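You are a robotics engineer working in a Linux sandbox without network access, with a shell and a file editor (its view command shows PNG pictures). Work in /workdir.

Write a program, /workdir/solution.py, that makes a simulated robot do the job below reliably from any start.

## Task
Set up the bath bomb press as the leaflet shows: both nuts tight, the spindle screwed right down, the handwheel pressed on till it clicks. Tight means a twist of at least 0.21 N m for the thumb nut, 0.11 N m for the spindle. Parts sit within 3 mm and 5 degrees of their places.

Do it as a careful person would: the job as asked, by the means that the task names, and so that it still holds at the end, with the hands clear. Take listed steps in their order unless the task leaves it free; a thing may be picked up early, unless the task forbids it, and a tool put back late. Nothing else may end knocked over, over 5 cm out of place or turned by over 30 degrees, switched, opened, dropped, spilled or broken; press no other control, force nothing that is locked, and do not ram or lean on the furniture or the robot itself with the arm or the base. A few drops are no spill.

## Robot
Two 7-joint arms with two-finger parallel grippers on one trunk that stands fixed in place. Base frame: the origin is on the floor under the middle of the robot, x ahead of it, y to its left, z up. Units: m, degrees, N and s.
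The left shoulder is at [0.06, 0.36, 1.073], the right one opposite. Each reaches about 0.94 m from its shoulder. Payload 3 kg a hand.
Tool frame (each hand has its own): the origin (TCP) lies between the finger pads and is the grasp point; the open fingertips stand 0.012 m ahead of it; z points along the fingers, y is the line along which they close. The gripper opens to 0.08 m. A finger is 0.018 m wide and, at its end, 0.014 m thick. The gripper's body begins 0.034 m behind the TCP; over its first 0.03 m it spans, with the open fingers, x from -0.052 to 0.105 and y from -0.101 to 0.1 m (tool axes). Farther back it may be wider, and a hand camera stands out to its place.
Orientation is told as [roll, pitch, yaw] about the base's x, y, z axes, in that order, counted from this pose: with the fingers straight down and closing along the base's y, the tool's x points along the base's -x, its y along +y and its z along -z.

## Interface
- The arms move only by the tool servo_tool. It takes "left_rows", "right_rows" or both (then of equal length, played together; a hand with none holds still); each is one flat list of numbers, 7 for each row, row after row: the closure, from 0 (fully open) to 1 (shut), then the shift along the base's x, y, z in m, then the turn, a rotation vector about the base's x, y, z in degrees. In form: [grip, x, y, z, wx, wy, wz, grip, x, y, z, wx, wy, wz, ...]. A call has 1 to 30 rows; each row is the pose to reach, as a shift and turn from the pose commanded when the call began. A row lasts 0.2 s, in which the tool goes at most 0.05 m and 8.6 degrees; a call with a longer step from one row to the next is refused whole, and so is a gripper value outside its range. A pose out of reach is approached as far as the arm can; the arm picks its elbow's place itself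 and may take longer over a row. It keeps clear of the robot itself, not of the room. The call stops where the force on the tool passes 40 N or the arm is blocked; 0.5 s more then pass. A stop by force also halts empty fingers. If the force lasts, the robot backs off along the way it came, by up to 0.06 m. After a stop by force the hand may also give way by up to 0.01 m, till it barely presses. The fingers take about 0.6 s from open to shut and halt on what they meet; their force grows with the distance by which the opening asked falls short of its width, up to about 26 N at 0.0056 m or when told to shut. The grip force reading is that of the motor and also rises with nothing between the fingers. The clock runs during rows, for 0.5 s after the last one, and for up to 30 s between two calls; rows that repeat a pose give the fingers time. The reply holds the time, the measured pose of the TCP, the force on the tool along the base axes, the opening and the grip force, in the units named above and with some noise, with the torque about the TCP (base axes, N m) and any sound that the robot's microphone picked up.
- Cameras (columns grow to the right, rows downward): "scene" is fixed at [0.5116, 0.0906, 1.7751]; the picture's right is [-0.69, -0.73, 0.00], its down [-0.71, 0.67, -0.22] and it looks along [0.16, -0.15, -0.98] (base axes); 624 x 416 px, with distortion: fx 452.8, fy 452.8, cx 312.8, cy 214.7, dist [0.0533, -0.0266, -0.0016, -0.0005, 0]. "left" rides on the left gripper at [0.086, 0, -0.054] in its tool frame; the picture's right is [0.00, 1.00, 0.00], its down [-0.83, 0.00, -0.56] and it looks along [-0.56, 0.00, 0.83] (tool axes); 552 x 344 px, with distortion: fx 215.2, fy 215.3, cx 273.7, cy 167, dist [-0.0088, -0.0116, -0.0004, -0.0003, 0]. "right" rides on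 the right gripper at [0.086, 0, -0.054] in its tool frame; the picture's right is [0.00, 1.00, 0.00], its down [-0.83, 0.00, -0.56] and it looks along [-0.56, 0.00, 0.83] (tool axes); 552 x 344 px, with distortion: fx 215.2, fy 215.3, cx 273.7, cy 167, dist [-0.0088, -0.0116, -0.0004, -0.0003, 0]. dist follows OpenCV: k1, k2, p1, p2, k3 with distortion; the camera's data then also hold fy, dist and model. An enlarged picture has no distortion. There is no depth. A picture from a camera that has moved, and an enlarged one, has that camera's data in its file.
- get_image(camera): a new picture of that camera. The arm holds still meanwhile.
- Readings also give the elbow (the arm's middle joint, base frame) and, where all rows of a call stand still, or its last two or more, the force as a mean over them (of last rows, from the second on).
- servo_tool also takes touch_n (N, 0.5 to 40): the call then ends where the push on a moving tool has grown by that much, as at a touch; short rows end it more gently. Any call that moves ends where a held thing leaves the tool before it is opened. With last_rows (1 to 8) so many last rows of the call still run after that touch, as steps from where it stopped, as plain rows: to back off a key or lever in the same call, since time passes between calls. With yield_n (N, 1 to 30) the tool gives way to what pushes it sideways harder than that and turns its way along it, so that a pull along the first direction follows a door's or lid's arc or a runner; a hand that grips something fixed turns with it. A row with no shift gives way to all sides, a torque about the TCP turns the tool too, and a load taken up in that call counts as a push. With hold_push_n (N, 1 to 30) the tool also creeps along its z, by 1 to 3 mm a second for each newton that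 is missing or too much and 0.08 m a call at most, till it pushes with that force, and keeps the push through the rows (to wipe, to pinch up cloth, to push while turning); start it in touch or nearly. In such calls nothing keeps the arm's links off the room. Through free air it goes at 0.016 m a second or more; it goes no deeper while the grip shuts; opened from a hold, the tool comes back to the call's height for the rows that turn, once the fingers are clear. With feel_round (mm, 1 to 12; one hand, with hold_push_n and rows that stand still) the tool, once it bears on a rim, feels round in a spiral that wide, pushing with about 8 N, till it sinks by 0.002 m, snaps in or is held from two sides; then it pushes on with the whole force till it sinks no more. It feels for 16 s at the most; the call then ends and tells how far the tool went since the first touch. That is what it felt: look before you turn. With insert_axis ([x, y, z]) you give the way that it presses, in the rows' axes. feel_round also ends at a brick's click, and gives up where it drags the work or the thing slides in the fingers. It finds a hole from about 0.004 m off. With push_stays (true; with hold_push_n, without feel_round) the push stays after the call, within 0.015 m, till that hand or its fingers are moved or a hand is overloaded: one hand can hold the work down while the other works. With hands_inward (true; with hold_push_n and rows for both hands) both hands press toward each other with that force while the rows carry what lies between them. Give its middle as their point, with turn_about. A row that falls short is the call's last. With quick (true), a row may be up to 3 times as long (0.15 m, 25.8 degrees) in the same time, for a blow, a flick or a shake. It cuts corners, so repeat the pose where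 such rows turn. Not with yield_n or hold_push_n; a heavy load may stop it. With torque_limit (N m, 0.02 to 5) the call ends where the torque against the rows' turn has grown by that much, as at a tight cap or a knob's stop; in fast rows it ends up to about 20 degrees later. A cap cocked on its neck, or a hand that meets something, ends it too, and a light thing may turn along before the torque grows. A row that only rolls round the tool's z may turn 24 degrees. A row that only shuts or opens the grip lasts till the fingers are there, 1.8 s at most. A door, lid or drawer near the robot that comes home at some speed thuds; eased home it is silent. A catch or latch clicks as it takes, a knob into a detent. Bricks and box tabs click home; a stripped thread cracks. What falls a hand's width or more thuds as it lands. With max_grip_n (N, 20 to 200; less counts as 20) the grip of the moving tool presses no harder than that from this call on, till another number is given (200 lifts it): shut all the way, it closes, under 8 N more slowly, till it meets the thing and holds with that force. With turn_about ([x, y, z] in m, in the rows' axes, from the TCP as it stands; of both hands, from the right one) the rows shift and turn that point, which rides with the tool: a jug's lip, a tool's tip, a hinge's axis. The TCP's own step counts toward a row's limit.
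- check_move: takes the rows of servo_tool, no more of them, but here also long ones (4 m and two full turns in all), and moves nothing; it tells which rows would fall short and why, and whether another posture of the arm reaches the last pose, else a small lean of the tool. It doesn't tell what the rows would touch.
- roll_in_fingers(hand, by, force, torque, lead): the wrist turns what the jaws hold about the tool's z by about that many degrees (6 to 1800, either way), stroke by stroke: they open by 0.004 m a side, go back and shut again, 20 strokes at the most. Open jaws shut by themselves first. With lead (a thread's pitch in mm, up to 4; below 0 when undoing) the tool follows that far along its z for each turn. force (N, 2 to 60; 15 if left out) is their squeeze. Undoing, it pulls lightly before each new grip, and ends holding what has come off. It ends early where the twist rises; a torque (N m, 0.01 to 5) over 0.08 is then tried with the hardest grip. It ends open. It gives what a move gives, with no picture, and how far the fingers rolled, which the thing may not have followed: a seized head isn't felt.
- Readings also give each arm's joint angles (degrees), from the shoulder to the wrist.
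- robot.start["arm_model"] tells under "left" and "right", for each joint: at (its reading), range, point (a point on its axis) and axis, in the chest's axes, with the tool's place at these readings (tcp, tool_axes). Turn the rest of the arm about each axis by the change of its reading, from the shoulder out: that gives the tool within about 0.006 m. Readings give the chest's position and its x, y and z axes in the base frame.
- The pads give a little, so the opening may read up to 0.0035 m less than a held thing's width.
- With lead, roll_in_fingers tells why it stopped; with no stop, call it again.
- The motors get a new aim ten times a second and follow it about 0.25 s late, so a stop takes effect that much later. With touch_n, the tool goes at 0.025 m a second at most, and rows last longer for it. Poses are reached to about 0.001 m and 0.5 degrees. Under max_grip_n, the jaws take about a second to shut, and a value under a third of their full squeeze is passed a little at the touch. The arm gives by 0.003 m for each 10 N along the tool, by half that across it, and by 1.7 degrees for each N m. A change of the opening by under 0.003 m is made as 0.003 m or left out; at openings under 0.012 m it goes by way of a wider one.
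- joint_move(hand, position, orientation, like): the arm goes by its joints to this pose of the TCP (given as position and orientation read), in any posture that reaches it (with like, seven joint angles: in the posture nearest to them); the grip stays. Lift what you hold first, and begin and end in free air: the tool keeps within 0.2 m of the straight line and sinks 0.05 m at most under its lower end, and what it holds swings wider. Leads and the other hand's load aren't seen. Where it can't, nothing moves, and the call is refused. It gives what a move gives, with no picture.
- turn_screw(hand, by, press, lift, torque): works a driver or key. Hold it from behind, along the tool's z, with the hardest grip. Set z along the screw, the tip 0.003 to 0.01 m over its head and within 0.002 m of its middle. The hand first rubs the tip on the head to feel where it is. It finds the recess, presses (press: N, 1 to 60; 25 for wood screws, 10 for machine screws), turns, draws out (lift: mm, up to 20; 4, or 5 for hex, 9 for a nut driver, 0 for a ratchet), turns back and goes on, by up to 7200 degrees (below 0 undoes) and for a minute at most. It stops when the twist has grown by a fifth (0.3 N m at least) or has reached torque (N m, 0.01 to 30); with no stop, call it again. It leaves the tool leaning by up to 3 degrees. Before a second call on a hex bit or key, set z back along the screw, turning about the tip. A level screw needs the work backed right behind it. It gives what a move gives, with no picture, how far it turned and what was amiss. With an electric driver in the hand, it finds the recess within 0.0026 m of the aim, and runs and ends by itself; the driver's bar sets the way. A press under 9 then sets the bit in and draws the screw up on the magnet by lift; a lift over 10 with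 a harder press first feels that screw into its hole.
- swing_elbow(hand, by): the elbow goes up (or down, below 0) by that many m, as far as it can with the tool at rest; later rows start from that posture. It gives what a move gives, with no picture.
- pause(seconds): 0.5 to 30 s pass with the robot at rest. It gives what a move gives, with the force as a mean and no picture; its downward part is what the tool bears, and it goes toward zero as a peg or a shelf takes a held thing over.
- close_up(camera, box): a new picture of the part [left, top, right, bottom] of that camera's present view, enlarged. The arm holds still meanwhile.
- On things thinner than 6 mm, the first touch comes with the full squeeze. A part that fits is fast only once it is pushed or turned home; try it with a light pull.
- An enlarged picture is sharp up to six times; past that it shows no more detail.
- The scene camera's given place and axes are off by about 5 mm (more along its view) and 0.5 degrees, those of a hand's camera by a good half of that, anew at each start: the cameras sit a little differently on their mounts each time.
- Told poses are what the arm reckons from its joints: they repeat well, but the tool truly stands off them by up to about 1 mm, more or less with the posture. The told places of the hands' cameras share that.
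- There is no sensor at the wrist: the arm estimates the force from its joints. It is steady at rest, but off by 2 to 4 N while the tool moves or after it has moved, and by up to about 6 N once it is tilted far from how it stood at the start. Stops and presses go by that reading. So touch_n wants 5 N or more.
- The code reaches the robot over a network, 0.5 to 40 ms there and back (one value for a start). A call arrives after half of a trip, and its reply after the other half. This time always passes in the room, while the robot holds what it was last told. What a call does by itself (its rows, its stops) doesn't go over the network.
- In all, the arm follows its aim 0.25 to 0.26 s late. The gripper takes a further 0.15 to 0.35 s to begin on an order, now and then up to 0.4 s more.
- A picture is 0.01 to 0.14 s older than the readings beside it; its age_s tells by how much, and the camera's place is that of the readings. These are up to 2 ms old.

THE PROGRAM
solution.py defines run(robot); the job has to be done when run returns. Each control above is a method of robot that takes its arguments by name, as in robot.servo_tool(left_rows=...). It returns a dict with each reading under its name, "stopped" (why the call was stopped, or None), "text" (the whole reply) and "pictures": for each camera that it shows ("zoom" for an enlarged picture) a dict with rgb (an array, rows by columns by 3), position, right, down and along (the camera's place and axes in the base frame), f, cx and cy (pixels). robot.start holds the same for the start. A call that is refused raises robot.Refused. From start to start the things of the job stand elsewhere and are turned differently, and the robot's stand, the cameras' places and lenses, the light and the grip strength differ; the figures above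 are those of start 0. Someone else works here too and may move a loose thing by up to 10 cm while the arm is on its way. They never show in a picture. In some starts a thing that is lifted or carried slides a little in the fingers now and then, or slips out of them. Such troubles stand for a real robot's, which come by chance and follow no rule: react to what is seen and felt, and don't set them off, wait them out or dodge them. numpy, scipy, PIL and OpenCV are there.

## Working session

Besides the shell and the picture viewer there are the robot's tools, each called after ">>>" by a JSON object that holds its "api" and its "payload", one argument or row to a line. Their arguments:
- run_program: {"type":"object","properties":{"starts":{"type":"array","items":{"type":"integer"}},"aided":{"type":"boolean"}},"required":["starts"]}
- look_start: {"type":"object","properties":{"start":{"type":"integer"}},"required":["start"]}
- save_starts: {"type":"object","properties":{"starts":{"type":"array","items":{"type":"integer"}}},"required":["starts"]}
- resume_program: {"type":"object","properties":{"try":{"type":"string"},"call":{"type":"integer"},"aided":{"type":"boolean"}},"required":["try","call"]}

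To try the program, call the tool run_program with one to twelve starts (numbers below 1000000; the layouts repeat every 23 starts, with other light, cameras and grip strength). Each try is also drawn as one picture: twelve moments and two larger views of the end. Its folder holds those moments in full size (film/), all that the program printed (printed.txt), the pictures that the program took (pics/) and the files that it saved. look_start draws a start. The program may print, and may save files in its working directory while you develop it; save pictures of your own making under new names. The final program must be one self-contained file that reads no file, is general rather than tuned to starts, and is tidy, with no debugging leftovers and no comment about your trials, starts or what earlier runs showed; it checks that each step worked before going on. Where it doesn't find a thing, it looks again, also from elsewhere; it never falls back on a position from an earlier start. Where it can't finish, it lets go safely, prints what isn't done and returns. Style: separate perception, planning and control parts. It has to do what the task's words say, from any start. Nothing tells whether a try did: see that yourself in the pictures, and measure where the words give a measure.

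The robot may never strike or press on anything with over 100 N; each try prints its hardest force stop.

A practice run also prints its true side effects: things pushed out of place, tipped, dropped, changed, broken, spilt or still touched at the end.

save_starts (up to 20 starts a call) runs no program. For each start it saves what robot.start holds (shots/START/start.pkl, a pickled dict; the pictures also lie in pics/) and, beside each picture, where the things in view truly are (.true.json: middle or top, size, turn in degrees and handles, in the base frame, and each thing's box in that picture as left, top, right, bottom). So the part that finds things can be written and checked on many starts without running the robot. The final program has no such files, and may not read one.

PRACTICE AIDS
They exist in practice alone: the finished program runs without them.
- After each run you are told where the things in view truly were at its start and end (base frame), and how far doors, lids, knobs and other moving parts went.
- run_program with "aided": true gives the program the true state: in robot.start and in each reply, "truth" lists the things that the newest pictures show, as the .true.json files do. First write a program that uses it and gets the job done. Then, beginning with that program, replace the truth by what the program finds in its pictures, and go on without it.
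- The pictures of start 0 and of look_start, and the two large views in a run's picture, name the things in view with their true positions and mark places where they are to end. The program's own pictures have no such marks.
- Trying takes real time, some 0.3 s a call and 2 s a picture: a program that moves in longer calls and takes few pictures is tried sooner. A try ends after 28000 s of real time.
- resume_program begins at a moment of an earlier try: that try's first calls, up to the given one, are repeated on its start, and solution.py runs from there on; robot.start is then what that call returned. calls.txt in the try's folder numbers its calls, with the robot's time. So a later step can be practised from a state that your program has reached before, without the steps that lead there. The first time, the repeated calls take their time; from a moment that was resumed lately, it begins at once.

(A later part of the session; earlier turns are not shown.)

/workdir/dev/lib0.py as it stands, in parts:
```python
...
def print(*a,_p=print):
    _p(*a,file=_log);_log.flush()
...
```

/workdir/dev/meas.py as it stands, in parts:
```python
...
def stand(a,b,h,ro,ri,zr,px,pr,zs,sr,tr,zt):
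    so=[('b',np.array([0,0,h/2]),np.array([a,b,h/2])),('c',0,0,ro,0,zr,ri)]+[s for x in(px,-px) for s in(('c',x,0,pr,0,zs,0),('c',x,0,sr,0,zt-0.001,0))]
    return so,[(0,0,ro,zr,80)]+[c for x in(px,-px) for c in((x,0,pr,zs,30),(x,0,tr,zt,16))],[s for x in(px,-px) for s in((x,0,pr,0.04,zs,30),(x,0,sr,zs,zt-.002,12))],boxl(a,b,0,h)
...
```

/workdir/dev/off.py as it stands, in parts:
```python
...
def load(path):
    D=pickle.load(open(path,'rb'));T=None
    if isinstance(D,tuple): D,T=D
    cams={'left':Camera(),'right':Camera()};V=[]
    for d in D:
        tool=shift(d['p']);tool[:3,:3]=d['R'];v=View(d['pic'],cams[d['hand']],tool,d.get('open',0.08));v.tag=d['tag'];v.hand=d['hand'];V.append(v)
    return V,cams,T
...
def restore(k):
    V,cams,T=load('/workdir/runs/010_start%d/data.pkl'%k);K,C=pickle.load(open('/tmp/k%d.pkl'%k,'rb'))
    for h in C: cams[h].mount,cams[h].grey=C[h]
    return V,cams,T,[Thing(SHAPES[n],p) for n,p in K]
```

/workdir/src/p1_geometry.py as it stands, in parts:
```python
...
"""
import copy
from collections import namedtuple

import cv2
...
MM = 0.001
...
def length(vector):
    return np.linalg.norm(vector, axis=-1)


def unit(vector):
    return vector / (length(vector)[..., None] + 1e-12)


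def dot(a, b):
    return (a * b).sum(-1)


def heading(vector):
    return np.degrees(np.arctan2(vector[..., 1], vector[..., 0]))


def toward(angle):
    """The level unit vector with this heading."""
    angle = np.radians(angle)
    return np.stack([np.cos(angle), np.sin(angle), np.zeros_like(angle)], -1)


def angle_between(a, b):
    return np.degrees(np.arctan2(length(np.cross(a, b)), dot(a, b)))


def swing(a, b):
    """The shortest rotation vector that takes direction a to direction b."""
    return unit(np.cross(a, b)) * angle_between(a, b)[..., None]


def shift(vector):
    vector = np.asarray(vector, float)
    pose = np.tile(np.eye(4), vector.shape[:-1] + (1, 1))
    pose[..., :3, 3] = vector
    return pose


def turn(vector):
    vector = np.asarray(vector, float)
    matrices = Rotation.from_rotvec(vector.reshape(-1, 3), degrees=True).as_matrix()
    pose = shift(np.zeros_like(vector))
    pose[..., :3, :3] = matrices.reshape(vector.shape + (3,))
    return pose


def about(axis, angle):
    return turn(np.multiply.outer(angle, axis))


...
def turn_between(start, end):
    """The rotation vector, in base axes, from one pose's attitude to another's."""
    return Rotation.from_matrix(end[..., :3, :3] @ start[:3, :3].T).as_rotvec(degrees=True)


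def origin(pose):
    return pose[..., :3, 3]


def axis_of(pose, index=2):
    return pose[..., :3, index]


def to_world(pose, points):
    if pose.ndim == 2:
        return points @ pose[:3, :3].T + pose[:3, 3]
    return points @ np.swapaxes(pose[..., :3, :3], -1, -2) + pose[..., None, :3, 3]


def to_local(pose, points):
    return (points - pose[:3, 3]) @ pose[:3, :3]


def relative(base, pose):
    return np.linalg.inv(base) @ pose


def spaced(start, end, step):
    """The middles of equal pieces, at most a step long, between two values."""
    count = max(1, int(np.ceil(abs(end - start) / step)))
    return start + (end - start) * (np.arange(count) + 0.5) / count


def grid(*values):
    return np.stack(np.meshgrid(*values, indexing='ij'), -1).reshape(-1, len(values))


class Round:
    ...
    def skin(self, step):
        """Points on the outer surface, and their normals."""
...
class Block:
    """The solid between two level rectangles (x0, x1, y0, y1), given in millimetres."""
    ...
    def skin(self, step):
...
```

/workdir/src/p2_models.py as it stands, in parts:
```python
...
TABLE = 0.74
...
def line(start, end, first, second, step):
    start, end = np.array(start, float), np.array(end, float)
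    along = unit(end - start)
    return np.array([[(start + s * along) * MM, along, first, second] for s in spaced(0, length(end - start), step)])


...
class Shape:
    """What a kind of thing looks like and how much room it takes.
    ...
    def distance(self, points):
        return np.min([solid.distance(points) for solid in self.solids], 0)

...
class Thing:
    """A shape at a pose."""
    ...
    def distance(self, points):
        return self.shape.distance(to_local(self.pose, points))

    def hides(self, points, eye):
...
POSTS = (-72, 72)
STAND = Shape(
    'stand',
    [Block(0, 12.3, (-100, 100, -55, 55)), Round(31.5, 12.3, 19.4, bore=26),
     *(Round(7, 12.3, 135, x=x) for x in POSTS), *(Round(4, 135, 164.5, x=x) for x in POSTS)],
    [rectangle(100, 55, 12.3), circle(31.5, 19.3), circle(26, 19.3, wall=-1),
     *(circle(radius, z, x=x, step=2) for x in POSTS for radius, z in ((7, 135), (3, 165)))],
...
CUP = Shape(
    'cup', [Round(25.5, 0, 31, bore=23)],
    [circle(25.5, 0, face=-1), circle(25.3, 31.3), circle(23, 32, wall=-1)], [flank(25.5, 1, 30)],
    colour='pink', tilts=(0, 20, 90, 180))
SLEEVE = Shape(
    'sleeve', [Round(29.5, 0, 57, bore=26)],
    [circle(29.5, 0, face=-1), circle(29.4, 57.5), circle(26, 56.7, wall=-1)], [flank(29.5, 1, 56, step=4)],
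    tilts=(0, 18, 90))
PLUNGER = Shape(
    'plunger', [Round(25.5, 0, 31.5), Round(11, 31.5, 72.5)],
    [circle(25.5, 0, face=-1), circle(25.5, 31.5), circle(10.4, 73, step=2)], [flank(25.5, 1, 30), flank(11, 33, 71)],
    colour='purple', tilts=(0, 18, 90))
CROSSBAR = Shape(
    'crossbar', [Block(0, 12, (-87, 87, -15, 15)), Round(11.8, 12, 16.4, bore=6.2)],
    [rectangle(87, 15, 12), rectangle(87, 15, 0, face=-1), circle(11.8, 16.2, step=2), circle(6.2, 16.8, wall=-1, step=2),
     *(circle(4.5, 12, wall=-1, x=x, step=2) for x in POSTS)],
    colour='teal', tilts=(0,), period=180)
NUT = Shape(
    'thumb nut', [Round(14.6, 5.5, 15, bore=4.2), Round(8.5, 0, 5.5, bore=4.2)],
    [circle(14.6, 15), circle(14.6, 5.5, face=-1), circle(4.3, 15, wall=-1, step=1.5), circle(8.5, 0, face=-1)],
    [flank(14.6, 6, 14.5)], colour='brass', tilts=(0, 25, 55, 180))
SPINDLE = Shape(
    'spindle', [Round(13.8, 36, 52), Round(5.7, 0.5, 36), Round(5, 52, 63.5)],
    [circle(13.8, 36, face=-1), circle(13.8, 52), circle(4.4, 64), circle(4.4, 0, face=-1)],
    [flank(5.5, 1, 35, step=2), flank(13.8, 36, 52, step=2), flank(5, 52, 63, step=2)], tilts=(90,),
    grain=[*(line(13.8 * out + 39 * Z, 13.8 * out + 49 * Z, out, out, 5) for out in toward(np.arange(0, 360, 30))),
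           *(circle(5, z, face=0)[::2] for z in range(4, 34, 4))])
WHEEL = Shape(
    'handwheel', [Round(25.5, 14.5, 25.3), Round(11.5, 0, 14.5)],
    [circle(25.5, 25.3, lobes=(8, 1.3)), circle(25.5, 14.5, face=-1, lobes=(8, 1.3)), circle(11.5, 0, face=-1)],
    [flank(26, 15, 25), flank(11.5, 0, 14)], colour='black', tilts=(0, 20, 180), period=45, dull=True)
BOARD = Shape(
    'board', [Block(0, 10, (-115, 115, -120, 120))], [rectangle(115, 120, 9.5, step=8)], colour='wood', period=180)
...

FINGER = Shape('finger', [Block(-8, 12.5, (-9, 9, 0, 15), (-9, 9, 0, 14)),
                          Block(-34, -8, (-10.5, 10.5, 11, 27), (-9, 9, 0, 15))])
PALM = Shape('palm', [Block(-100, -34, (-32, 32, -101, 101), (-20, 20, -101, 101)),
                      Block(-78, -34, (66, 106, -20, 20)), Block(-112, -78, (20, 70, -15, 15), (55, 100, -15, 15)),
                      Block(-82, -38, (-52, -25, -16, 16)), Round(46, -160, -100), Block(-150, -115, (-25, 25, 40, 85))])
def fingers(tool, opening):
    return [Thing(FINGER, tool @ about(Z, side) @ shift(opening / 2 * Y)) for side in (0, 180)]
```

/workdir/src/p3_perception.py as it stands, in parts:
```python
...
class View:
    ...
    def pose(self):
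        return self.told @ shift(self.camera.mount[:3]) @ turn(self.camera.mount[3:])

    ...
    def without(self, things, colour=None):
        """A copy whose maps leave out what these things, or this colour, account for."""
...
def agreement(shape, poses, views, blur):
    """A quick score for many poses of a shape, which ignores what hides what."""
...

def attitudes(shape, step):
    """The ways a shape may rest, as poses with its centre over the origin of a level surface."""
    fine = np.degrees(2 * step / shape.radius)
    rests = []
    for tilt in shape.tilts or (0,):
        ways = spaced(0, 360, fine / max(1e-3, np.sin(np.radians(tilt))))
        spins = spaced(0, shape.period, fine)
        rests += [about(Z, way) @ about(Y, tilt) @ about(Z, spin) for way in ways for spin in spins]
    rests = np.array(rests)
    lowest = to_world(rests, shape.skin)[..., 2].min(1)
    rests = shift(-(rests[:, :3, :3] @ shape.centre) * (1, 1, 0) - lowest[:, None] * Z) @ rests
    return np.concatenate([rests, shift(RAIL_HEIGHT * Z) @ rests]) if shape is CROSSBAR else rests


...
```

```bash
cd /workdir/dev; cat e10.py; echo ------; cat e7.py; echo -----; cat e14.py; cat ../last
```

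```text
def posture(side,p,R):
    S=np.array([0.06,0.36*side,1.073]);z=R[:,2];J=p-0.207*z;u=unit((J-S)-((J-S)@z)*z)
    for _ in range(8):
        W=J-0.088*u;d=np.linalg.norm(W-S);e=(W-S)/d;up=unit(UP-e*e[2])
        b=np.arccos(np.clip((0.3928**2+d*d-0.3266**2)/(2*0.3928*d),-1,1))
        E=W-0.3928*(np.cos(b)*e-np.sin(b)*up);b+=np.radians(12.1);f=np.cos(b)*e-np.sin(b)*up
        u=unit(f-(f@z)*z)
    n=np.cross(u,z);n0=np.cross(up,e)
    return E.round(3),round(d,3),np.degrees([side*np.arctan2(np.cross(n0,n)@f,n0@n),np.arccos(f@z),-side*np.arctan2(np.cross(u,-R[:,0])@z,-u@R[:,0])]).round()
def run(robot):
    L=Arm(robot,'left');Rr=Arm(robot,'right')
    print(robot.start['arm_model']['right'])
    L.to([0.45,0.4,1.05])
    a=Rr
    def sh(t): print(t,a.r['time'],a.p.round(3),np.round(a.q).astype(int),a.r['right_elbow'],'model',*posture(-1,a.p,a.R),a.r['stopped'])
    def up():
        a.take(robot.swing_elbow(hand='right',by=0.3));sh('   up')
    for p,R in [([.75,-.25,1.0],ori(0)),([.75,-.25,1.0],ori(90)),([.75,-.25,1.0],ori(170)),([.85,-.25,1.0],ori(10,20,160)),([.92,-.35,1.02],ori(10,35,160)),([.75,-.25,1.0],ori(100)),([.72,-.25,1.0],ori(-80,45,180)),([.72,-.25,1.0],ori(100,45)),([.72,-.25,1.0],ori(0)),([.72,-.25,1.0],ori(-70)),([.72,-.25,1.0],ori(110,45,-180)),([.72,-.25,1.0],ori(0)),([.72,-.05,1.0],ori(60,45))]:
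        a.go(p,R);sh('go');up()
        a.by([0,0,-0.08],step=0.01);sh('   down');a.by([0,0,0.08],step=0.02)
    print(a.r['text'])
------
def run(robot):
    L=Arm(robot,'left');Rr=Arm(robot,'right')
    data=[];T={}
    def note(r):
        for t in r.get('truth',[]): T[(t['name'],tuple(np.round(t['centre'],2)))]=t
    note(robot.start)
    def snap(a,tag,P,rad):
        r=robot.get_image(camera=a.name);note(r);b=r['pictures'][a.name]
        if P is None: z=robot.close_up(camera=a.name,box=[40,20,512,310])['pictures']['zoom']
        else: z=a.zoom(P,rad,base=b)
        data.append(dict(tag=tag,hand=a.name,p=a.p.copy(),R=a.R.copy(),pic=z,open=a.open))
    def view(a,P,head,rho,h,tilt=0):
        S=np.array([0.06,0.36 if a is L else -0.36]);psi=np.degrees(np.arctan2(P[1]-S[1],P[0]-S[0]))+head
        R=ori(psi,tilt);e=np.array([np.cos(np.radians(psi)),np.sin(np.radians(psi)),0])
        a.go(P-rho*e+[0,0,h]-R@[0.086,0,-0.054],R)
    Rr.go([0.45,-0.42,1.1],ori())
    for a,s in((L,1),(Rr,-1)):
        a.go([0.62,0.38*s,1.12],ori(-12*s));snap(a,'wide',None,0)
        a.go([0.66,0.10*s,1.12],ori(0));snap(a,'wide',None,0)
        st=np.array(truth(robot,'press stand')['centre']);st[2]=0.78
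        for head,rho,h,tilt in((-50,0.17,0.27,0),(0,0.12,0.27,0),(50,0.17,0.27,0),(0,0.26,0.2,25)):
            view(a,st,head*s,rho,h,tilt);snap(a,'stand',st+[0,0,0.03],0.12)
        b=[t for t in T.values() if t['name']=='parts board' and (t['size'][2]<0.02)==(s>0)][0];P=np.array(b['centre']);P[2]=0.75
        for head,rho,h in((-45,0.19,0.33),(0,0.12,0.36),(45,0.19,0.33)):
            view(a,P,head*s,rho,h);snap(a,'board',P,0.17)
        a.go([0.45,0.42*s,1.1],ori())
    pickle.dump((data,list(T.values())),open('data.pkl','wb'))
-----
C=np.array([0.7187,-0.0005,0.74]);YA=-63.76
def run(robot):
    robot.start=robot.pause(seconds=0.5)
    L=Arm(robot,'left');Rr=Arm(robot,'right');Rr.grip=1
    def look(n='spindle'): L.zoom(C+[0,0,0.17],0.04);tr(robot,n,'left')
    Rr.show('begin')
    for f in (15,22,26,30):
        r=Rr.rows([[1,0,0,0,0,0,0]]*15,hold_push_n=f);Rr.show('press %d'%f);look('wheel');print([k for k in r if not k.startswith(('left','right'))])
    Rr.jaw(0.075);Rr.show();Rr.by([0,0,0.05]);look('wheel')
#!/bin/bash
cd /workdir/runs; d=$(ls -d * | sort -n | tail -${2:-1} | head -1); echo $d; cat $d/log.txt | cut -c1-${1:-200}
```

```bash
cd /workdir; python - <<'E'
import pickle,numpy as np
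for k in range(12):
    D,T=pickle.load(open(f'runs/010_start{k}/data.pkl','rb'))
    print(k,'; '.join('%s %.2f,%.2f y%d t%d'%(t['name'].split()[-1][:5],*t['centre'][:2],t['yaw'],t['tilt']) for t in T if t['name'].split()[-1] in('stand','board','spindle')))
print(T[0].keys(),[t['name'] for t in T])
s=pickle.load(open('shots/0/start.pkl','rb'));print(s.keys());print(s['arm_model']['right'])
E
```

```text
0 stand 0.71,-0.07 y-177 t0; spind 0.87,-0.30 y73 t90; board 0.73,0.21 y-85 t0; board 0.76,-0.33 y-90 t0
1 stand 0.74,0.15 y-2 t0; spind 0.87,-0.09 y14 t90; board 0.76,0.38 y-90 t0; board 0.76,-0.17 y-90 t0
2 stand 0.69,0.01 y58 t0; spind 0.88,-0.26 y87 t94; board 0.74,0.30 y-83 t0; board 0.75,-0.28 y-96 t0
3 stand 0.79,-0.08 y-97 t0; spind 0.94,-0.38 y39 t92; board 0.82,0.17 y-90 t0; board 0.80,-0.39 y-100 t0
4 stand 0.78,-0.02 y60 t0; spind 0.87,-0.21 y-128 t90; board 0.76,-0.28 y-90 t0; board 0.76,0.27 y-93 t0
5 stand 0.75,0.05 y-109 t0; spind 0.81,-0.22 y21 t90; board 0.75,-0.22 y-86 t0; board 0.76,0.33 y-90 t0
6 stand 0.76,-0.01 y-116 t0; spind 0.85,-0.28 y-23 t90; board 0.76,0.28 y-88 t0; board 0.76,-0.28 y-95 t0
7 stand 0.69,0.05 y-3 t0; spind 0.88,-0.18 y-13 t94; board 0.76,-0.24 y-93 t0; board 0.75,0.36 y-94 t0
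8 stand 0.75,0.09 y176 t0; spind 0.84,-0.16 y128 t90; board 0.74,0.37 y-87 t0; board 0.77,-0.19 y-73 t0
9 stand 0.72,-0.00 y-64 t0; spind 0.81,-0.23 y-117 t90; board 0.76,0.28 y-87 t0; board 0.76,-0.28 y-94 t0
10 stand 0.79,-0.10 y92 t0; spind 0.86,-0.35 y2 t90; board 0.81,-0.38 y-90 t0; board 0.80,0.19 y-98 t0
11 stand 0.75,-0.01 y-52 t0; spind 0.89,-0.24 y-50 t94; board 0.78,0.28 y-93 t0; board 0.76,-0.28 y-90 t0
dict_keys(['name', 'centre', 'size', 'yaw', 'tilt', 'foot_top_z']) ['press stand', 'pink mold cup', 'mold sleeve', 'purple plunger', 'crossbar', 'thumb nut', 'thumb nut', 'spindle', 'black handwheel', 'parts board', 'parts board', 'bath bomb press leaflet', 'teal washcloth']
dict_keys(['stopped', 'text', 'time', 'left_position', 'left_orientation', 'left_wrist_force', 'left_ft_torque', 'left_opening', 'left_grip_force', 'left_joint angles', 'left_elbow', 'right_position', 'right_orientation', 'right_wrist_force', 'right_ft_torque', 'right_opening', 'right_grip_force', 'right_joint angles', 'right_elbow', 'chest position', 'chest axes', 'pictures', 'arm_model'])
{'at': [0.01, -29.72, 0.94, 152.95, 0.68, 56.79, 0.54], 'range': [[-164.0, 164.0], [-99.0, 99.0], [-164.0, 164.0], [6.0, 174.0], [-164.0, 164.0], [-33.0, 179.0], [-209.0, 119.0]], 'point': [[0.06, -0.36, 0.0], [0.06, -0.36, 0.0], [-0.0967, -0.36, 0.2744], [-0.025, -0.3587, 0.3153], [0.3413, -0.3546, 0.1739], [0.3413, -0.3546, 0.1739], [0.4293, -0.3537, 0.0668]], 'axis': [[0.0, 0.0, 1.0], [-0.0001, 1.0, 0.0], [-0.4958, -0.0001, 0.8684], [-0.0143, 0.9999, -0.0081], [0.8364, 0.0075, -0.5481], [-0.0078, 1.0, 0.0018], [-0.0004, 0.0018, -1.0]], 'slides': [False, False, False, False, False, False, False], 'tcp': [0.4293, -0.3535, -0.0332], 'tool_axes': [[-1.0, 0.0016, 0.0004], [0.0016, 1.0, 0.0018], [-0.0004,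 0.0018, -1.0]]}
```

```bash
cd /workdir/src; cat > p4_planning.py <<'E'
# ======================================================================================
# Planning
# ======================================================================================

SIDES = {'left': 1, 'right': -1}
SHOULDERS = {hand: np.array([0.06, 0.36 * side, 1.073]) for hand, side in SIDES.items()}
UPPER_ARM, FOREARM, FOREARM_CRANK, WRIST_OFFSET, HAND_LENGTH, ARM_RADIUS = 0.3266, 0.3928, 12.1, 0.088, 0.207, 0.06
DOWN = np.diag([-1.0, 1, -1, 1])
CAMERA_PLACE = np.array([0.086, 0, -0.054])
FULL_OPENING = 0.08
APPROACH = 0.04
FINGER_POINTS = np.vstack([solid.skin(4 * MM)[0] for solid in FINGER.solids])
PALM_POINTS = np.vstack([solid.skin(8 * MM)[0] for solid in PALM.solids])

# Where each part may be pinched: (along, height, width) in mm, and a cost.
PINCHES = {
    CUP: [(0, 22, 51, 0)],
    SLEEVE: [(0, 46, 59, 0)],
    PLUNGER: [(0, 60, 22, 0), (0, 20, 51, 0.5)],
    CROSSBAR: [(0, 11, 30, 0), (-25, 11, 30, 1), (25, 11, 30, 1)],
    NUT: [(0, 13.5, 29.2, 0)],
    SPINDLE: [(0, 44, 27.6, 0), (0, 25, 11, 0.3), (0, 13, 11, 0.8)],
    WHEEL: [(0, 21, 53.6, 0)],
}
EXTRA_MOVE_COST = 2.5

Posture = namedtuple('Posture', 'reach bend roll spine')
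Grasps = namedtuple('Grasps', 'grips widths openings costs')
Move = namedtuple('Move', 'hand pick grip width opening target final')


def upright(point, yaw):
    """The tool pointing straight down."""
    return shift(point) @ about(Z, yaw) @ DOWN


def nearer_hand(point):
    return min(SIDES, key=lambda hand: length(point - SHOULDERS[hand]))


def posture(hand, tools):
    """The arm with its elbow up: shoulder to wrist, the last two joints, and points inside it."""
    ahead = axis_of(tools)
    joint = origin(tools) - HAND_LENGTH * ahead
    forearm = joint - SHOULDERS[hand]
    for _ in range(6):
        out = unit(forearm - dot(forearm, ahead)[..., None] * ahead)
        wrist = joint - WRIST_OFFSET * out
        reach, along = length(wrist - SHOULDERS[hand]), unit(wrist - SHOULDERS[hand])
        dip = np.arccos(np.clip((FOREARM ** 2 + reach ** 2 - UPPER_ARM ** 2) / (2 * FOREARM * reach), -1, 1))
        dip = (dip + np.radians(FOREARM_CRANK))[..., None]
        forearm = np.cos(dip) * along - np.sin(dip) * unit(Z - along * along[..., 2:])
    front = -axis_of(tools, 0)
    roll = -SIDES[hand] * np.degrees(np.arctan2(dot(np.cross(out, front), ahead), dot(out, front)))
    bulge = wrist - 0.07 * SIDES[hand] * np.cross(out, ahead)
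    spine = np.stack([joint, wrist, bulge, wrist - 0.1 * forearm, bulge - 0.1 * forearm, wrist - 0.2 * forearm], -2)
    return Posture(reach, angle_between(forearm, ahead), (roll + 225) % 360 - 225, spine)


def reachable(arm, slack=0.0):
    return (arm.reach < 0.70 + 0.012 * slack) & (arm.bend > 24 - 6 * slack) & (np.abs(arm.roll + 45) < 148 + 12 * slack)


def finger_points(opening):
    return np.vstack([to_world(finger.pose, FINGER_POINTS) for finger in fingers(np.eye(4), opening)])


def nearest(points, things, cap):
    """For each set of points, its distance from the nearest of the things, up to a cap."""
    flat = points.reshape(-1, 3)
    distances = np.full(len(flat), float(cap))
    for thing in things:
        corners = to_world(thing.pose, thing.shape.skin)
        low, high = corners.min(0) - cap, corners.max(0) + cap
        close = np.flatnonzero(flat[:, 2] < high[2])
        close = close[((flat[close] > low) & (flat[close] < high)).all(1)]
        distances[close] = np.minimum(distances[close], thing.distance(flat[close]))
    return distances.reshape(points.shape[:-1]).min(-1)


def room(hand, tools, opening, things, cap, held=None):
    """How far the hand stays from the ground, and how far from everything else."""
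    boards = [thing for thing in things if thing.shape is BOARD]
    rest = [thing for thing in things if thing.shape is not BOARD]
    tips = finger_points(opening)
    if held is not None:
        tips = np.vstack([tips, to_world(held.pose, held.shape.skin)])
    ground, beside = [], []
    for batch in np.array_split(tools, len(tools) // 100 + 1):
        parts = ((to_world(batch, tips), 0), (to_world(batch, PALM_POINTS), 3 * MM),
                 (posture(hand, batch).spine, ARM_RADIUS + 0.01))
        ground.append(np.min([np.minimum(points[..., 2].min(-1) - TABLE, nearest(points, boards, cap + margin)) - margin
                              for points, margin in parts], 0))
        beside.append(np.min([nearest(points, rest, cap + margin) - margin for points, margin in parts], 0))
    return np.concatenate(ground), np.concatenate(beside)


def blend(hand, start, end, shares):
    """Poses on the way between two others, with the wrist rolling within its range."""
    shares = np.asarray(shares)[:, None]
    ahead = unit(axis_of(start) + shares * (axis_of(end) - axis_of(start)))
    tools = turn(swing(axis_of(start), ahead)) @ start
    tools[:, :3, 3] = origin(start) + shares * (origin(end) - origin(start))
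    first, last = posture(hand, np.array([start, end])).roll
    return tools @ about(Z, SIDES[hand] * (posture(hand, tools).roll - first - shares[:, 0] * (last - first)))


def leg(hand, start, end, step=0.035, degrees=7):
    """Poses from just after the start to the end, at most a step apart."""
    count = max(1, int(np.ceil(length(origin(end) - origin(start)) / step)))
    while True:
        tools = blend(hand, start, end, np.arange(count + 1) / count)
        if count > 200 or max(length(turn_between(a, b)) for a, b in zip(tools, tools[1:])) <= degrees:
            return tools[1:]
        count += 1 + count // 5


def at_height(pose, height):
    return shift(max(0, height - origin(pose)[2]) * Z) @ pose


def parking(hand):
    return upright(np.array([0.45, 0.42 * SIDES[hand], 1.1]), 0)


def route(hand, start, end, opening, things, held=None):
    """The corners of a clear path that goes up, across and down; None if there is none."""
    middle = (origin(start) + origin(end)) / 2 - SHOULDERS[hand]
    rest = upright(SHOULDERS[hand] * (1, 1, 0) + 0.6 * toward(heading(middle)), heading(middle))
    for detour in ([], [rest]):
        for height in np.arange(min(origin(start)[2], origin(end)[2]), 1.16, 0.03):
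            corners = [at_height(pose, height) for pose in (start, *detour, end)]
            tools = np.concatenate([leg(hand, a, b, 0.02) for a, b in zip(corners, corners[1:])])
            if reachable(posture(hand, tools), slack=1).all() and np.min(room(hand, tools, opening, things, 0.02, held)) > 0.018:
                return [*corners, end]
    return None


def viewpoints(hand, thing, things, distance, start, count=2):
    """Tool poses from which the camera sees the thing well, from different sides."""
    yaw, lean, slant, away = grid(np.arange(0, 360, 15), (0, 20), (25, 38), distance * np.array([1, 1.3, 1.7, 2.2])).T
    sights = np.sin(np.radians(lean + slant))[:, None] * toward(yaw) - np.cos(np.radians(lean + slant))[:, None] * Z
    eyes = thing.centre - away[:, None] * sights
    tools = shift(eyes) @ about(Z, yaw) @ about(Y, -lean) @ DOWN @ shift(-CAMERA_PLACE)
    arm = posture(hand, tools)
    usable = reachable(arm)
    usable[usable] = np.min(room(hand, tools[usable], FULL_OPENING, things, 0.025), 0) > 0.022
    points = to_world(thing.pose, thing.shape.skin[::max(1, len(thing.shape.skin) // 40)])
    others = [other for other in things if other is not thing and other.shape is not BOARD]
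    scores = np.full(len(tools), -np.inf)
    for k in np.flatnonzero(usable):
        scores[k] = -2 * np.mean(np.any([np.zeros(len(points)), *(other.hides(points, eyes[k]) for other in others)], 0))
    scores -= 0.6 * away / distance + 0.01 * lean + 0.003 * np.abs(arm.roll - posture(hand, start).roll) - 0.004 * slant
    chosen = []
    while len(chosen) < count and np.isfinite(scores.max()):
        best = scores.argmax()
        chosen.append(tools[best])
        scores -= 2 * np.maximum(0, 1 - angle_between(sights, sights[best]) / 55)
    return chosen


@functools.cache
def grasps(shape):
    """The ways to hold a shape, as tool poses in its frame: rows of kinds, columns of spins."""
    spins = about(Z, np.arange(0, 360, 180 if shape is CROSSBAR else 10))
    kinds = []
    for along, height, width, cost in PINCHES[shape]:
        for pitch, back, gap in grid(np.arange(-172.5, 181, 7.5), (0, 3, 6), (6, 3)):
            grip = shift(MM * np.array([along, 0, height])) @ about(Y, pitch) @ DOWN @ shift(-back * MM * Z)
            opening = (width + 2 * gap) * MM
            way_in = grip @ shift(-np.outer(np.arange(0, APPROACH, 0.01), Z))
            if (shape.distance(to_world(way_in, PALM_POINTS)).min() > 4 * MM
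                    and shape.distance(to_world(way_in, finger_points(opening))).min() > 2 * MM
                    and shape.distance(to_world(grip, finger_points((width + 2) * MM))).min() > -0.5 * MM):
                kinds.append((spins @ grip, width * MM, opening, cost + 0.02 * back + 0.1 * (6 - gap)))
    return Grasps(*map(np.array, zip(*kinds)))


def grasp_costs(hand, shape, pose, things, wanted):
    """For each wanted kind of grasp on a thing at this pose: the best spin's cost and tool pose."""
    book = grasps(shape)
    tools = pose @ book.grips
    arm = posture(hand, tools)
    lean, cant = angle_between(axis_of(tools), -Z), np.abs(angle_between(axis_of(tools, 1), Z) - 90)
    costs = ((lean / 45) ** 2 + (cant / 25) ** 2 + 0.3 * np.maximum(0, (arm.reach - 0.66) / 0.04) ** 2
             + 0.15 * ((arm.roll + 20) / 120) ** 2 + book.costs[:, None] / 2)
    costs[~(reachable(arm) & (lean < 62) & (cant < 30) & wanted[:, None])] = np.inf
    crowded = 12 * MM
    for back in (0, APPROACH / 2, APPROACH):
        for opening in np.unique(book.openings):
            open_to = np.isfinite(costs) & (book.openings == opening)[:, None]
            if open_to.any():
                ground, beside = room(hand, tools[open_to] @ shift(-back * Z), opening, things, crowded)
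                penalty = 2 * (1 - beside / crowded) ** 2 if back == 0 else 0
                costs[open_to] += np.where((ground > 2 * MM) & (beside > 1.5 * MM), penalty, np.inf)
    best = np.arange(len(costs)), costs.argmin(1)
    return costs[best], tools[best]


def squared_up(thing):
    """The thing's pose; if it is round, spun so that its y axis lies level."""
    axis = axis_of(thing.pose)
    if thing.shape is CROSSBAR:
        return thing.pose
    return shift(origin(thing.pose)) @ about(Z, heading(axis)) @ about(Y, angle_between(axis, Z))


def resting_poses(shape, things):
    """Poses at which a part may be put down, in the open on a board, to take it afresh."""
    boards = [thing for thing in things if thing.shape is BOARD]
    rest = [thing for thing in things if thing.shape is not BOARD]
    offsets = grid(np.arange(-0.07, 0.071, 0.01), np.arange(-0.07, 0.071, 0.01), [0.01])
    spots = np.vstack([np.zeros((0, 3)), *(to_world(board.pose, offsets) for board in boards)])
    free = nearest(spots[:, None] + 0.01 * Z, rest, 0.1)
    spots, free = spots[free > shape.radius + 0.01], free[free > shape.radius + 0.01]
    if not len(spots):
        return []
    far = {hand: np.maximum(length((spots - SHOULDERS[hand])[:, :2]), 0.66) for hand in SIDES}
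    chosen = {np.argmax(free - distance) for distance in (*far.values(), np.maximum(*far.values()))}
    ways = {SPINDLE: about(Z, np.arange(0, 360, 45)) @ about(Y, 90), CROSSBAR: about(Z, np.arange(0, 180, 45))}
    return [shift(spots[k]) @ pose for k in chosen for pose in grounded(shape, ways.get(shape, np.eye(4)[None]))]


def plan_move(part, goal, things):
    """The next move that brings a part toward its goal, directly or by way of a rest; or None."""
    shape, book = part.shape, grasps(part.shape)
    things = [thing for thing in things if thing is not part]
    start = squared_up(part)

    def best_move(origins, pose, wanted):
        options = []
        for hand, (costs, tools) in origins.items():
            more, ends = grasp_costs(hand, shape, pose, things, np.isfinite(costs))
            kind = np.argmin(costs + more)
            grip = relative(start, tools[kind])
            options.append((costs[kind] + more[kind], Move(hand, tools[kind], grip, book.widths[kind], book.openings[kind],
                                                           ends[kind] @ np.linalg.inv(grip), wanted)))
        return min(options, key=lambda option: option[0])

    every = np.ones(len(book.costs), bool)
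    picks = {hand: grasp_costs(hand, shape, start, things, every) for hand in SIDES}
    options = [best_move(picks, goal, True)]
    if options[0][0] > EXTRA_MOVE_COST + 1:
        places = {hand: grasp_costs(hand, shape, goal, things, every) for hand in SIDES}
        for rest in resting_poses(shape, things):
            cost, move = best_move(picks, rest, False)
            if np.isfinite(cost):
                options.append((cost + EXTRA_MOVE_COST + best_move(places, rest, False)[0], move))
    cost, move = min(options, key=lambda option: option[0])
    return move if np.isfinite(cost) else None


def stand_shift(stand, things, edge, hand):
    """The least slide that lets this hand work straight down on both posts, and either hand fill the ring."""
    slides = grid(np.arange(-0.2, 0.021, 0.005), np.arange(-0.2, 0.201, 0.005), [0])
    ring = origin(stand.pose) + slides
    posts = ring[:, None] + np.outer(POSTS, MM * axis_of(stand.pose, 0))
    excess = np.maximum(length((posts - SHOULDERS[hand])[..., :2]).max(1) - 0.765,
                        np.max([length((ring - shoulder)[:, :2]) for shoulder in SHOULDERS.values()], 0) - 0.785)
    plate = to_world(stand.pose, STAND.solids[0].skin(0.012)[0])
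    plate = plate[plate[:, 2] < TABLE + 2 * MM] + 6 * MM * Z
    others = [thing for thing in things if thing is not stand]
    needed = min(8 * MM, nearest(plate, others, 0.01) - MM)
    for slide in slides[np.argsort(length(slides) + 10 * np.maximum(excess, 0))]:
        if (to_local(edge.pose, plate + slide)[:, 0].min() > 0.012 or slide[0] >= 0) and nearest(plate + slide, others, 0.01) > needed:
            if nearest(plate + np.outer(spaced(0, 1, 0.05), slide)[:, None], others, 0.01).min() > needed:
                return slide
    return np.zeros(3)

E
python - <<'E'
p='/workdir/src/p1_geometry.py';s=open(p).read()
s=s.replace("import copy\n","import copy\nimport functools\n");open(p,'w').write(s)
p='/workdir/src/p3_perception.py';s=open(p).read()
s=s.replace('''def attitudes(shape, step):
    """The ways a shape may rest, as poses with its centre over the origin of a level surface."""
''','''def grounded(shape, turns):
    """These attitudes, as poses that rest on a level surface with the centre over its origin."""
    lowest = to_world(turns, shape.skin)[..., 2].min(1)
    return shift(-(turns[:, :3, :3] @ shape.centre) * (1, 1, 0) - lowest[:, None] * Z) @ turns


def attitudes(shape, step):
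    """The ways a shape may be found resting."""
''')
s=s.replace('''    rests = np.array(rests)
    lowest = to_world(rests, shape.skin)[..., 2].min(1)
    rests = shift(-(rests[:, :3, :3] @ shape.centre) * (1, 1, 0) - lowest[:, None] * Z) @ rests
''','''    rests = grounded(shape, np.array(rests))
''')
s+='''

def find_table_edge(views):
    """The table's near edge, with the x axis of its pose pointing across the table."""
    x, yaw = grid(np.arange(0.4, 0.7, 0.005), np.arange(-15, 15.1, 0.5)).T
    poses = shift(np.outer(x, X) + TABLE * Z) @ about(Z, yaw)
    return Thing(TABLE_EDGE, poses[agreement(TABLE_EDGE, poses, views, 4 * MM).argmax()])

'''
open(p,'w').write(s.replace("else []\n\n\n\n","else []\n\n\n"))
p='/workdir/src/p2_models.py';s=open(p).read()
s=s.replace('''
FINGER = ''','''TABLE_EDGE = Shape('table edge', [Block(-30, 0, (0, 30, -500, 500))], [line((0, -500, 0), (0, 500, 0), Z, -X, 12)])

FINGER = ''')
open(p,'w').write(s)
E
cd ../dev; (python t1.py 0 1 2 3 4 5 > /tmp/a.txt &  python t1.py 6 7 8 9 10 11 > /tmp/b.txt; wait); grep -o "NO [a-z]*\|indle d[^;]*\|wheel d[^;]*" /tmp/a.txt /tmp/b.txt | cut -c12-40 | tr '\n' ';'
cat > t4.py <<'E'
from off import *
SEATS=[(CUP,0,14),(SLEEVE,0,20),(PLUNGER,0,46),(CROSSBAR,0,135),(NUT,-72,154),(NUT,72,154),(SPINDLE,0,130),(WHEEL,0,173)]
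for k in map(int,sys.argv[1:]):
    V,cams,T,known=restore(k);stand=known[0]
    edge=find_table_edge([v.without(known) for v in V])
    t0=time.time();sl=stand_shift(stand,known,edge,'right');print(k,'edge',origin(edge.pose)[0].round(3),heading(axis_of(edge.pose,0)).round(1),'stand',origin(stand.pose)[:2],'slide',sl[:2],'%.1fs'%(time.time()-t0),end=' ')
    stand.pose=shift(sl)@stand.pose
    print('posts',length((to_world(stand.pose,np.outer(POSTS,X)*MM)-SHOULDERS['right'])[:,:2]),'left',length((origin(stand.pose)-SHOULDERS['left'])[:2]).round(3))
    loose=[t for t in known if t.shape in PINCHES]
    print('    ',end='')
    for sh,x,z in SEATS:
        part=[t for t in loose if t.shape is sh][0];loose.remove(part);goal=stand.pose@shift([x*MM,0,z*MM])
        for _ in range(3):
            t0=time.time();m=plan_move(part,goal,known)
            if m is None: print('!!!NONE',sh.name,end='; ');part.pose=goal;break
            end=m.target@m.grip;oth=[t for t in known if t is not part]
            print('%s %s %d/%d r%.0f/%.0f%s %.0fs'%(sh.name[-5:],m.hand[0],angle_between(axis_of(m.pick),-Z),angle_between(axis_of(end),-Z),*(room(m.hand,np.array([m.pick,end]),m.opening,oth,.012)[1]*1000),'' if m.final else ' REST',time.time()-t0),end='; ',flush=True)
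            part.pose=m.target
            if m.final: break
    print()
E
(python t4.py 0 1 2 3 4 5 > /tmp/a.txt 2>&1 &  python t4.py 6 7 8 9 10 11 > /tmp/b.txt 2>&1; wait); echo; cat /tmp/a.txt /tmp/b.txt
```

```text
wheel d2.1 t3 e0.78 c0.82 1.1;indle d3.4 t-1 e0.60 c1.00 0.;wheel d0.8 t3 e0.85 c0.89 1.0;indle d1.8 t-1 e0.59 c1.00 1.;wheel d0.3 t2 e0.83 c0.81 1.0;indle d1.8 t-1 e0.66 c1.00 0.;wheel d0.9 t3 e0.81 c0.94 1.5;indle d1.1 t-0 e0.71 c1.00 0.;wheel d0.8 t2 e0.87 c0.90 1.0;indle d0.1 t0 e0.67 c1.00 0.8;wheel d1.8 t3 e0.81 c0.86 0.9;indle d3.3 t-0 e0.63 c1.00 0.;wheel d3.1 t2 e0.73 c0.78 1.5;indle d2.4 t2 e0.57 c1.00 0.8;wheel d2.6 t1 e0.85 c0.81 1.2;indle d2.5 t-1 e0.67 c1.00 0.;wheel d1.6 t3 e0.88 c0.94 0.6;indle d1.1 t-0 e0.67 c1.00 0.;wheel d1.4 t2 e0.84 c0.93 0.8;indle d1.5 t-1 e0.63 c1.00 0.;wheel d1.1 t2 e0.83 c0.82 1.3;indle d1.5 t0 e0.69 c1.00 0.7;wheel d0.5 t3 e0.87 c0.90 0.9;indle d0.5 t0 e0.64 c1.00 0.8;
0 edge 0.55 0.0 stand [ 0.7112 -0.0657] slide [-0.015 -0.01 ] 0.0s posts [0.7644 0.6303] left 0.771
    cup r 1/0 r12/10 10s; leeve l 1/0 r12/12 5s; unger l 8/7 r12/12 4s; ssbar r 0/0 r6/12 2s; b nut r 2/0 r12/11 4s; b nut r 6/0 r12/12 4s; !!!NONE spindle; wheel r 2/0 r12/12 6s; 
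1 edge 0.635 0.5 stand [0.7403 0.1525] slide [ 0.    -0.145] 0.0s posts [0.712  0.8362] left 0.766
    cup l 7/7 r12/5 5s; leeve l 15/0 r12/12 5s; unger l 8/7 r12/12 3s; ssbar r 0/0 r12/12 1s; !!!NONE thumb nut; b nut l 16/14 r12/12 5s; !!!NONE spindle; wheel r 10/7 r12/12 4s; 
2 edge 0.55 0.0 stand [0.6921 0.0076] slide [-0.025 -0.02 ] 0.0s posts [0.7639 0.637 ] left 0.712
    cup r 12/0 r12/10 12s; leeve l 13/0 r12/12 5s; unger l 0/0 r12/12 4s; ssbar r 2/0 r7/12 0s; b nut r 4/7 r12/12 3s; b nut r 1/0 r12/11 4s; !!!NONE spindle; wheel r 1/0 r12/12 6s; 
3 edge 0.6 0.0 stand [ 0.7945 -0.0829] slide [-0.075  0.02 ] 0.0s posts [0.7637 0.6882] left 0.783
    cup r 1/0 r12/10 9s; leeve l 0/0 r12/12 4s; unger l 23/22 r12/3 1s; ssbar r 0/0 r12/12 1s; b nut r 4/0 r12/11 4s; b nut r 2/7 r12/12 4s; !!!NONE spindle; wheel r 9/7 r12/12 4s; 
4 edge 0.55 0.0 stand [ 0.7842 -0.0209] slide [-0.1   -0.015] 0.0s posts [0.7649 0.6441] left 0.739
    cup l 0/0 r12/10 6s; leeve l 1/0 r12/12 5s; unger l 8/7 r12/12 4s; ssbar r 0/0 r12/12 1s; b nut l 35/22 r12/11 2s; b nut r 9/7 r12/12 4s; !!!NONE spindle; wheel r 9/7 r12/12 5s; 
5 edge 0.68 -15.0 stand [0.751  0.0462] slide [ 0.   -0.03] 0.2s posts [0.8412 0.7353] left 0.772
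    cup r 22/7 r12/5 7s; leeve l 10/0 r12/12 4s; !!!NONE plunger; ssbar r 0/0 r7/12 0s; b nut r 17/22 r12/11 2s; b nut r 2/0 r12/11 6s; indle r 0/0 r12/10 REST 9s; indle r 44/44 r10/12 3s; wheel r 9/7 r12/12 3s; 
6 edge 0.55 0.0 stand [ 0.7551 -0.0079] slide [-0.07  -0.025] 0.0s posts [0.7645 0.649 ] left 0.738
    cup r 13/0 r12/10 11s; leeve l 0/0 r12/12 6s; unger l 8/7 r12/12 5s; ssbar r 0/0 r12/12 2s; b nut r 4/7 r12/12 4s; b nut r 4/0 r12/12 3s; indle r 13/7 r11/12 REST 11s; indle r 44/45 r7/12 3s; wheel r 8/7 r12/12 4s; 
7 edge 0.55 -0.5 stand [0.6931 0.0512] slide [-0.025 -0.055] 0.0s posts [0.6465 0.7655] left 0.709
    cup l 7/7 r12/5 6s; leeve l 1/0 r12/12 5s; unger l 0/0 r12/12 4s; ssbar r 0/0 r12/12 1s; b nut r 2/0 r12/11 4s; b nut l 13/7 r12/12 6s; !!!NONE spindle; wheel r 1/0 r12/12 6s; 
8 edge 0.55 0.0 stand [0.7482 0.0872] slide [-0.08  -0.085] 0.0s posts [0.65   0.7681] left 0.706
    cup l 1/0 r12/10 8s; leeve l 0/0 r12/12 4s; unger l 31/45 r12/7 2s; ssbar r 0/0 r12/12 1s; b nut r 1/0 r12/12 4s; b nut r 7/7 r12/12 4s; indle r 10/0 r12/12 REST 15s; indle r 52/37 r12/12 3s; wheel r 10/7 r12/12 3s; 
9 edge 0.55 0.0 stand [ 0.7187 -0.0008] slide [0. 0.] 0.0s posts [0.7563 0.7511] left 0.751
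    cup l 0/0 r12/10 8s; leeve l 0/0 r12/12 6s; unger l 36/52 r12/10 1s; ssbar r 1/0 r7/12 1s; b nut r 2/0 r12/11 4s; b nut r 5/0 r12/11 3s; !!!NONE spindle; wheel r 9/7 r12/12 5s; 
10 edge 0.595 0.0 stand [ 0.7889 -0.1035] slide [-0.065  0.045] 0.0s posts [0.7598 0.7046] left 0.785
    cup l 8/7 r12/5 3s; leeve l 12/0 r12/12 4s; unger l 23/22 r12/3 1s; ssbar r 7/7 r7/12 1s; b nut r 4/0 r12/11 3s; b nut r 4/0 r12/11 4s; indle r 7/7 r4/12 REST 7s; indle r 44/44 r12/4 2s; wheel r 32/29 r12/12 1s; 
11 edge 0.55 0.0 stand [ 0.7466 -0.0085] slide [-0.02  -0.015] 0.0s posts [0.7364 0.7637] left 0.769
    cup l 0/0 r12/10 5s; leeve l 8/7 r12/8 3s; unger l 30/44 r12/7 1s; ssbar r 0/0 r12/12 1s; b nut l 11/7 r12/12 5s; b nut r 9/7 r12/12 3s; !!!NONE spindle; wheel r 2/0 r12/12 5s; 
```

```bash
cd /workdir/dev; cat > t5.py <<'E'
from off import *
def best(hand,part,things,pinches,ends=False):
    out=[]
    start=squared_up(part)
    for (along,h,w) in pinches:
        P=grid(np.arange(-150,151,7.5),np.arange(-40,41,5),(3,6,8.5),(6,3))
        P=np.vstack([P,P+[0,180,0,0]])
        tools=start@shift([0,0,h*MM])@about(Z,P[:,1])@about(Y,P[:,0])@DOWN@shift(-np.outer(P[:,2],Z)*MM)
        arm=posture(hand,tools);ok=reachable(arm,.4)&(angle_between(axis_of(tools),-Z)<60)
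        for g in (6,3):
            m=ok&(P[:,3]==g)
            if not m.any(): continue
            gr,be=room(hand,tools[m],(w+2*g)*MM,things,.012)
            se=np.minimum(part.distance(to_world(tools[m],finger_points((w+2)*MM))).min(1)+2.5*MM,part.distance(to_world(tools[m],PALM_POINTS)).min(1))
            sc=np.minimum(np.minimum(gr,be),np.where(se>.002,1,se));i=sc.argmax()
            out.append((sc[i]*1000,h,P[m][i],gr[i]*1000,be[i]*1000,arm.reach[m][i],angle_between(axis_of(tools[m][i]),-Z),(sc>.002).sum()))
    for o in sorted(out,key=lambda o:-o[0])[:3]: print('    %.1f h%d %s ground %.1f beside %.1f reach %.3f lean %.0f n%d'%o)
for k in map(int,sys.argv[1:]):
    V,cams,T,known=restore(k);part=[t for t in known if t.shape is SPINDLE][0]
    things=[t for t in known if t.shape not in(SPINDLE,CROSSBAR,NUT)]
    print(k,part.centre,heading(axis_of(part.pose)).round(),[(t.shape.name,round(t.distance(to_world(part.pose,SPINDLE.skin)).min()*1000)) for t in things if t.shape in(HOLDER,RAILS,WHEEL,LEAFLET)])
    best('right',part,things,[(0,44,27.6),(0,25,11),(0,19,11),(0,12,11),(0,6,11),(0,62,10)])
E
(python t5.py 0 1 2 3  > /tmp/a.txt 2>&1 &  python t5.py 4 7 9 11 > /tmp/b.txt 2>&1; wait); echo; cat /tmp/a.txt /tmp/b.txt
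```

```text
0 [ 0.8713 -0.2998  0.7616] -111.0 [('leaflet', 130), ('holder', 21), ('rails', 68), ('handwheel', 81)]
    6.4 h62 [-75.    0.    8.5   3. ] ground 6.4 beside 12.0 reach 0.704 lean 14 n18
    6.4 h62 [-75.    0.    8.5   6. ] ground 6.4 beside 12.0 reach 0.704 lean 14 n14
    5.2 h44 [-67.5   0.    8.5   3. ] ground 5.2 beside 7.8 reach 0.704 lean 22 n11
1 [ 0.8711 -0.0917  0.7626] -165.0 [('leaflet', 24), ('handwheel', 96)]
    7.1 h62 [-75.    0.    8.5   3. ] ground 7.1 beside 12.0 reach 0.697 lean 14 n24
    7.1 h62 [-75.    0.    8.5   6. ] ground 7.1 beside 12.0 reach 0.697 lean 14 n22
    5.9 h44 [-67.5   0.    8.5   3. ] ground 5.9 beside 9.6 reach 0.696 lean 22 n8
2 [ 0.8765 -0.2609  0.7565] 13.0 [('leaflet', 50), ('holder', 20), ('rails', 69), ('handwheel', 104)]
    3.5 h44 [-112.5   10.     8.5    3. ] ground 3.7 beside 3.5 reach 0.699 lean 22 n1
    3.3 h44 [-112.5   10.     8.5    6. ] ground 3.3 beside 3.5 reach 0.699 lean 22 n1
    0.1 h25 [-105.     0.     8.5    6. ] ground 1.2 beside 0.1 reach 0.696 lean 12 n0
3 [ 0.9424 -0.3797  0.754 ] -53.0 [('leaflet', 25), ('holder', 15), ('rails', 83), ('handwheel', 102)]
4 [ 0.8661 -0.2071  0.764 ] 80.0 [('leaflet', 60), ('holder', 6), ('rails', 69), ('handwheel', 68)]
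    3.0 h44 [-97.5 -10.    8.5   6. ] ground 3.2 beside 3.0 reach 0.704 lean 12 n2
    2.6 h62 [-90.  -20.    8.5   3. ] ground 2.6 beside 3.9 reach 0.694 lean 20 n1
    2.4 h44 [-97.5 -10.    8.5   3. ] ground 3.8 beside 2.4 reach 0.704 lean 12 n3
7 [ 0.8812 -0.1862  0.7566] -14.0 [('leaflet', 61), ('holder', -2), ('rails', 65), ('handwheel', 128)]
    -0.6 h44 [-112.5   15.     8.5    3. ] ground -0.6 beside 1.6 reach 0.700 lean 24 n0
    -1.2 h44 [-112.5   15.     8.5    6. ] ground -1.2 beside 1.6 reach 0.700 lean 24 n0
    -2.2 h19 [-105.    10.     8.5    3. ] ground -2.2 beside -1.3 reach 0.699 lean 15 n0
9 [ 0.8115 -0.2272  0.7628] 64.0 [('leaflet', 147), ('holder', 1), ('rails', 9), ('handwheel', 61)]
    2.3 h6 [-105.    10.     8.5    3. ] ground 2.3 beside 2.3 reach 0.669 lean 19 n3
    2.0 h6 [-97.5  10.    8.5   6. ] ground 2.8 beside 2.0 reach 0.681 lean 13 n1
    1.7 h12 [-97.5  15.    8.5   3. ] ground 1.7 beside 2.5 reach 0.700 lean 17 n0
11 [ 0.8849 -0.2452  0.7546] 40.0 [('leaflet', 66), ('holder', 30), ('rails', 73), ('handwheel', 79)]
    1.3 h6 [-105.     0.     8.5    3. ] ground 1.3 beside 5.2 reach 0.701 lean 11 n0
    1.3 h6 [-105.     0.     8.5    6. ] ground 1.3 beside 2.3 reach 0.701 lean 11 n0
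    -0.2 h12 [-112.5    0.     8.5    3. ] ground -0.2 beside 0.8 reach 0.689 lean 18 n0
```

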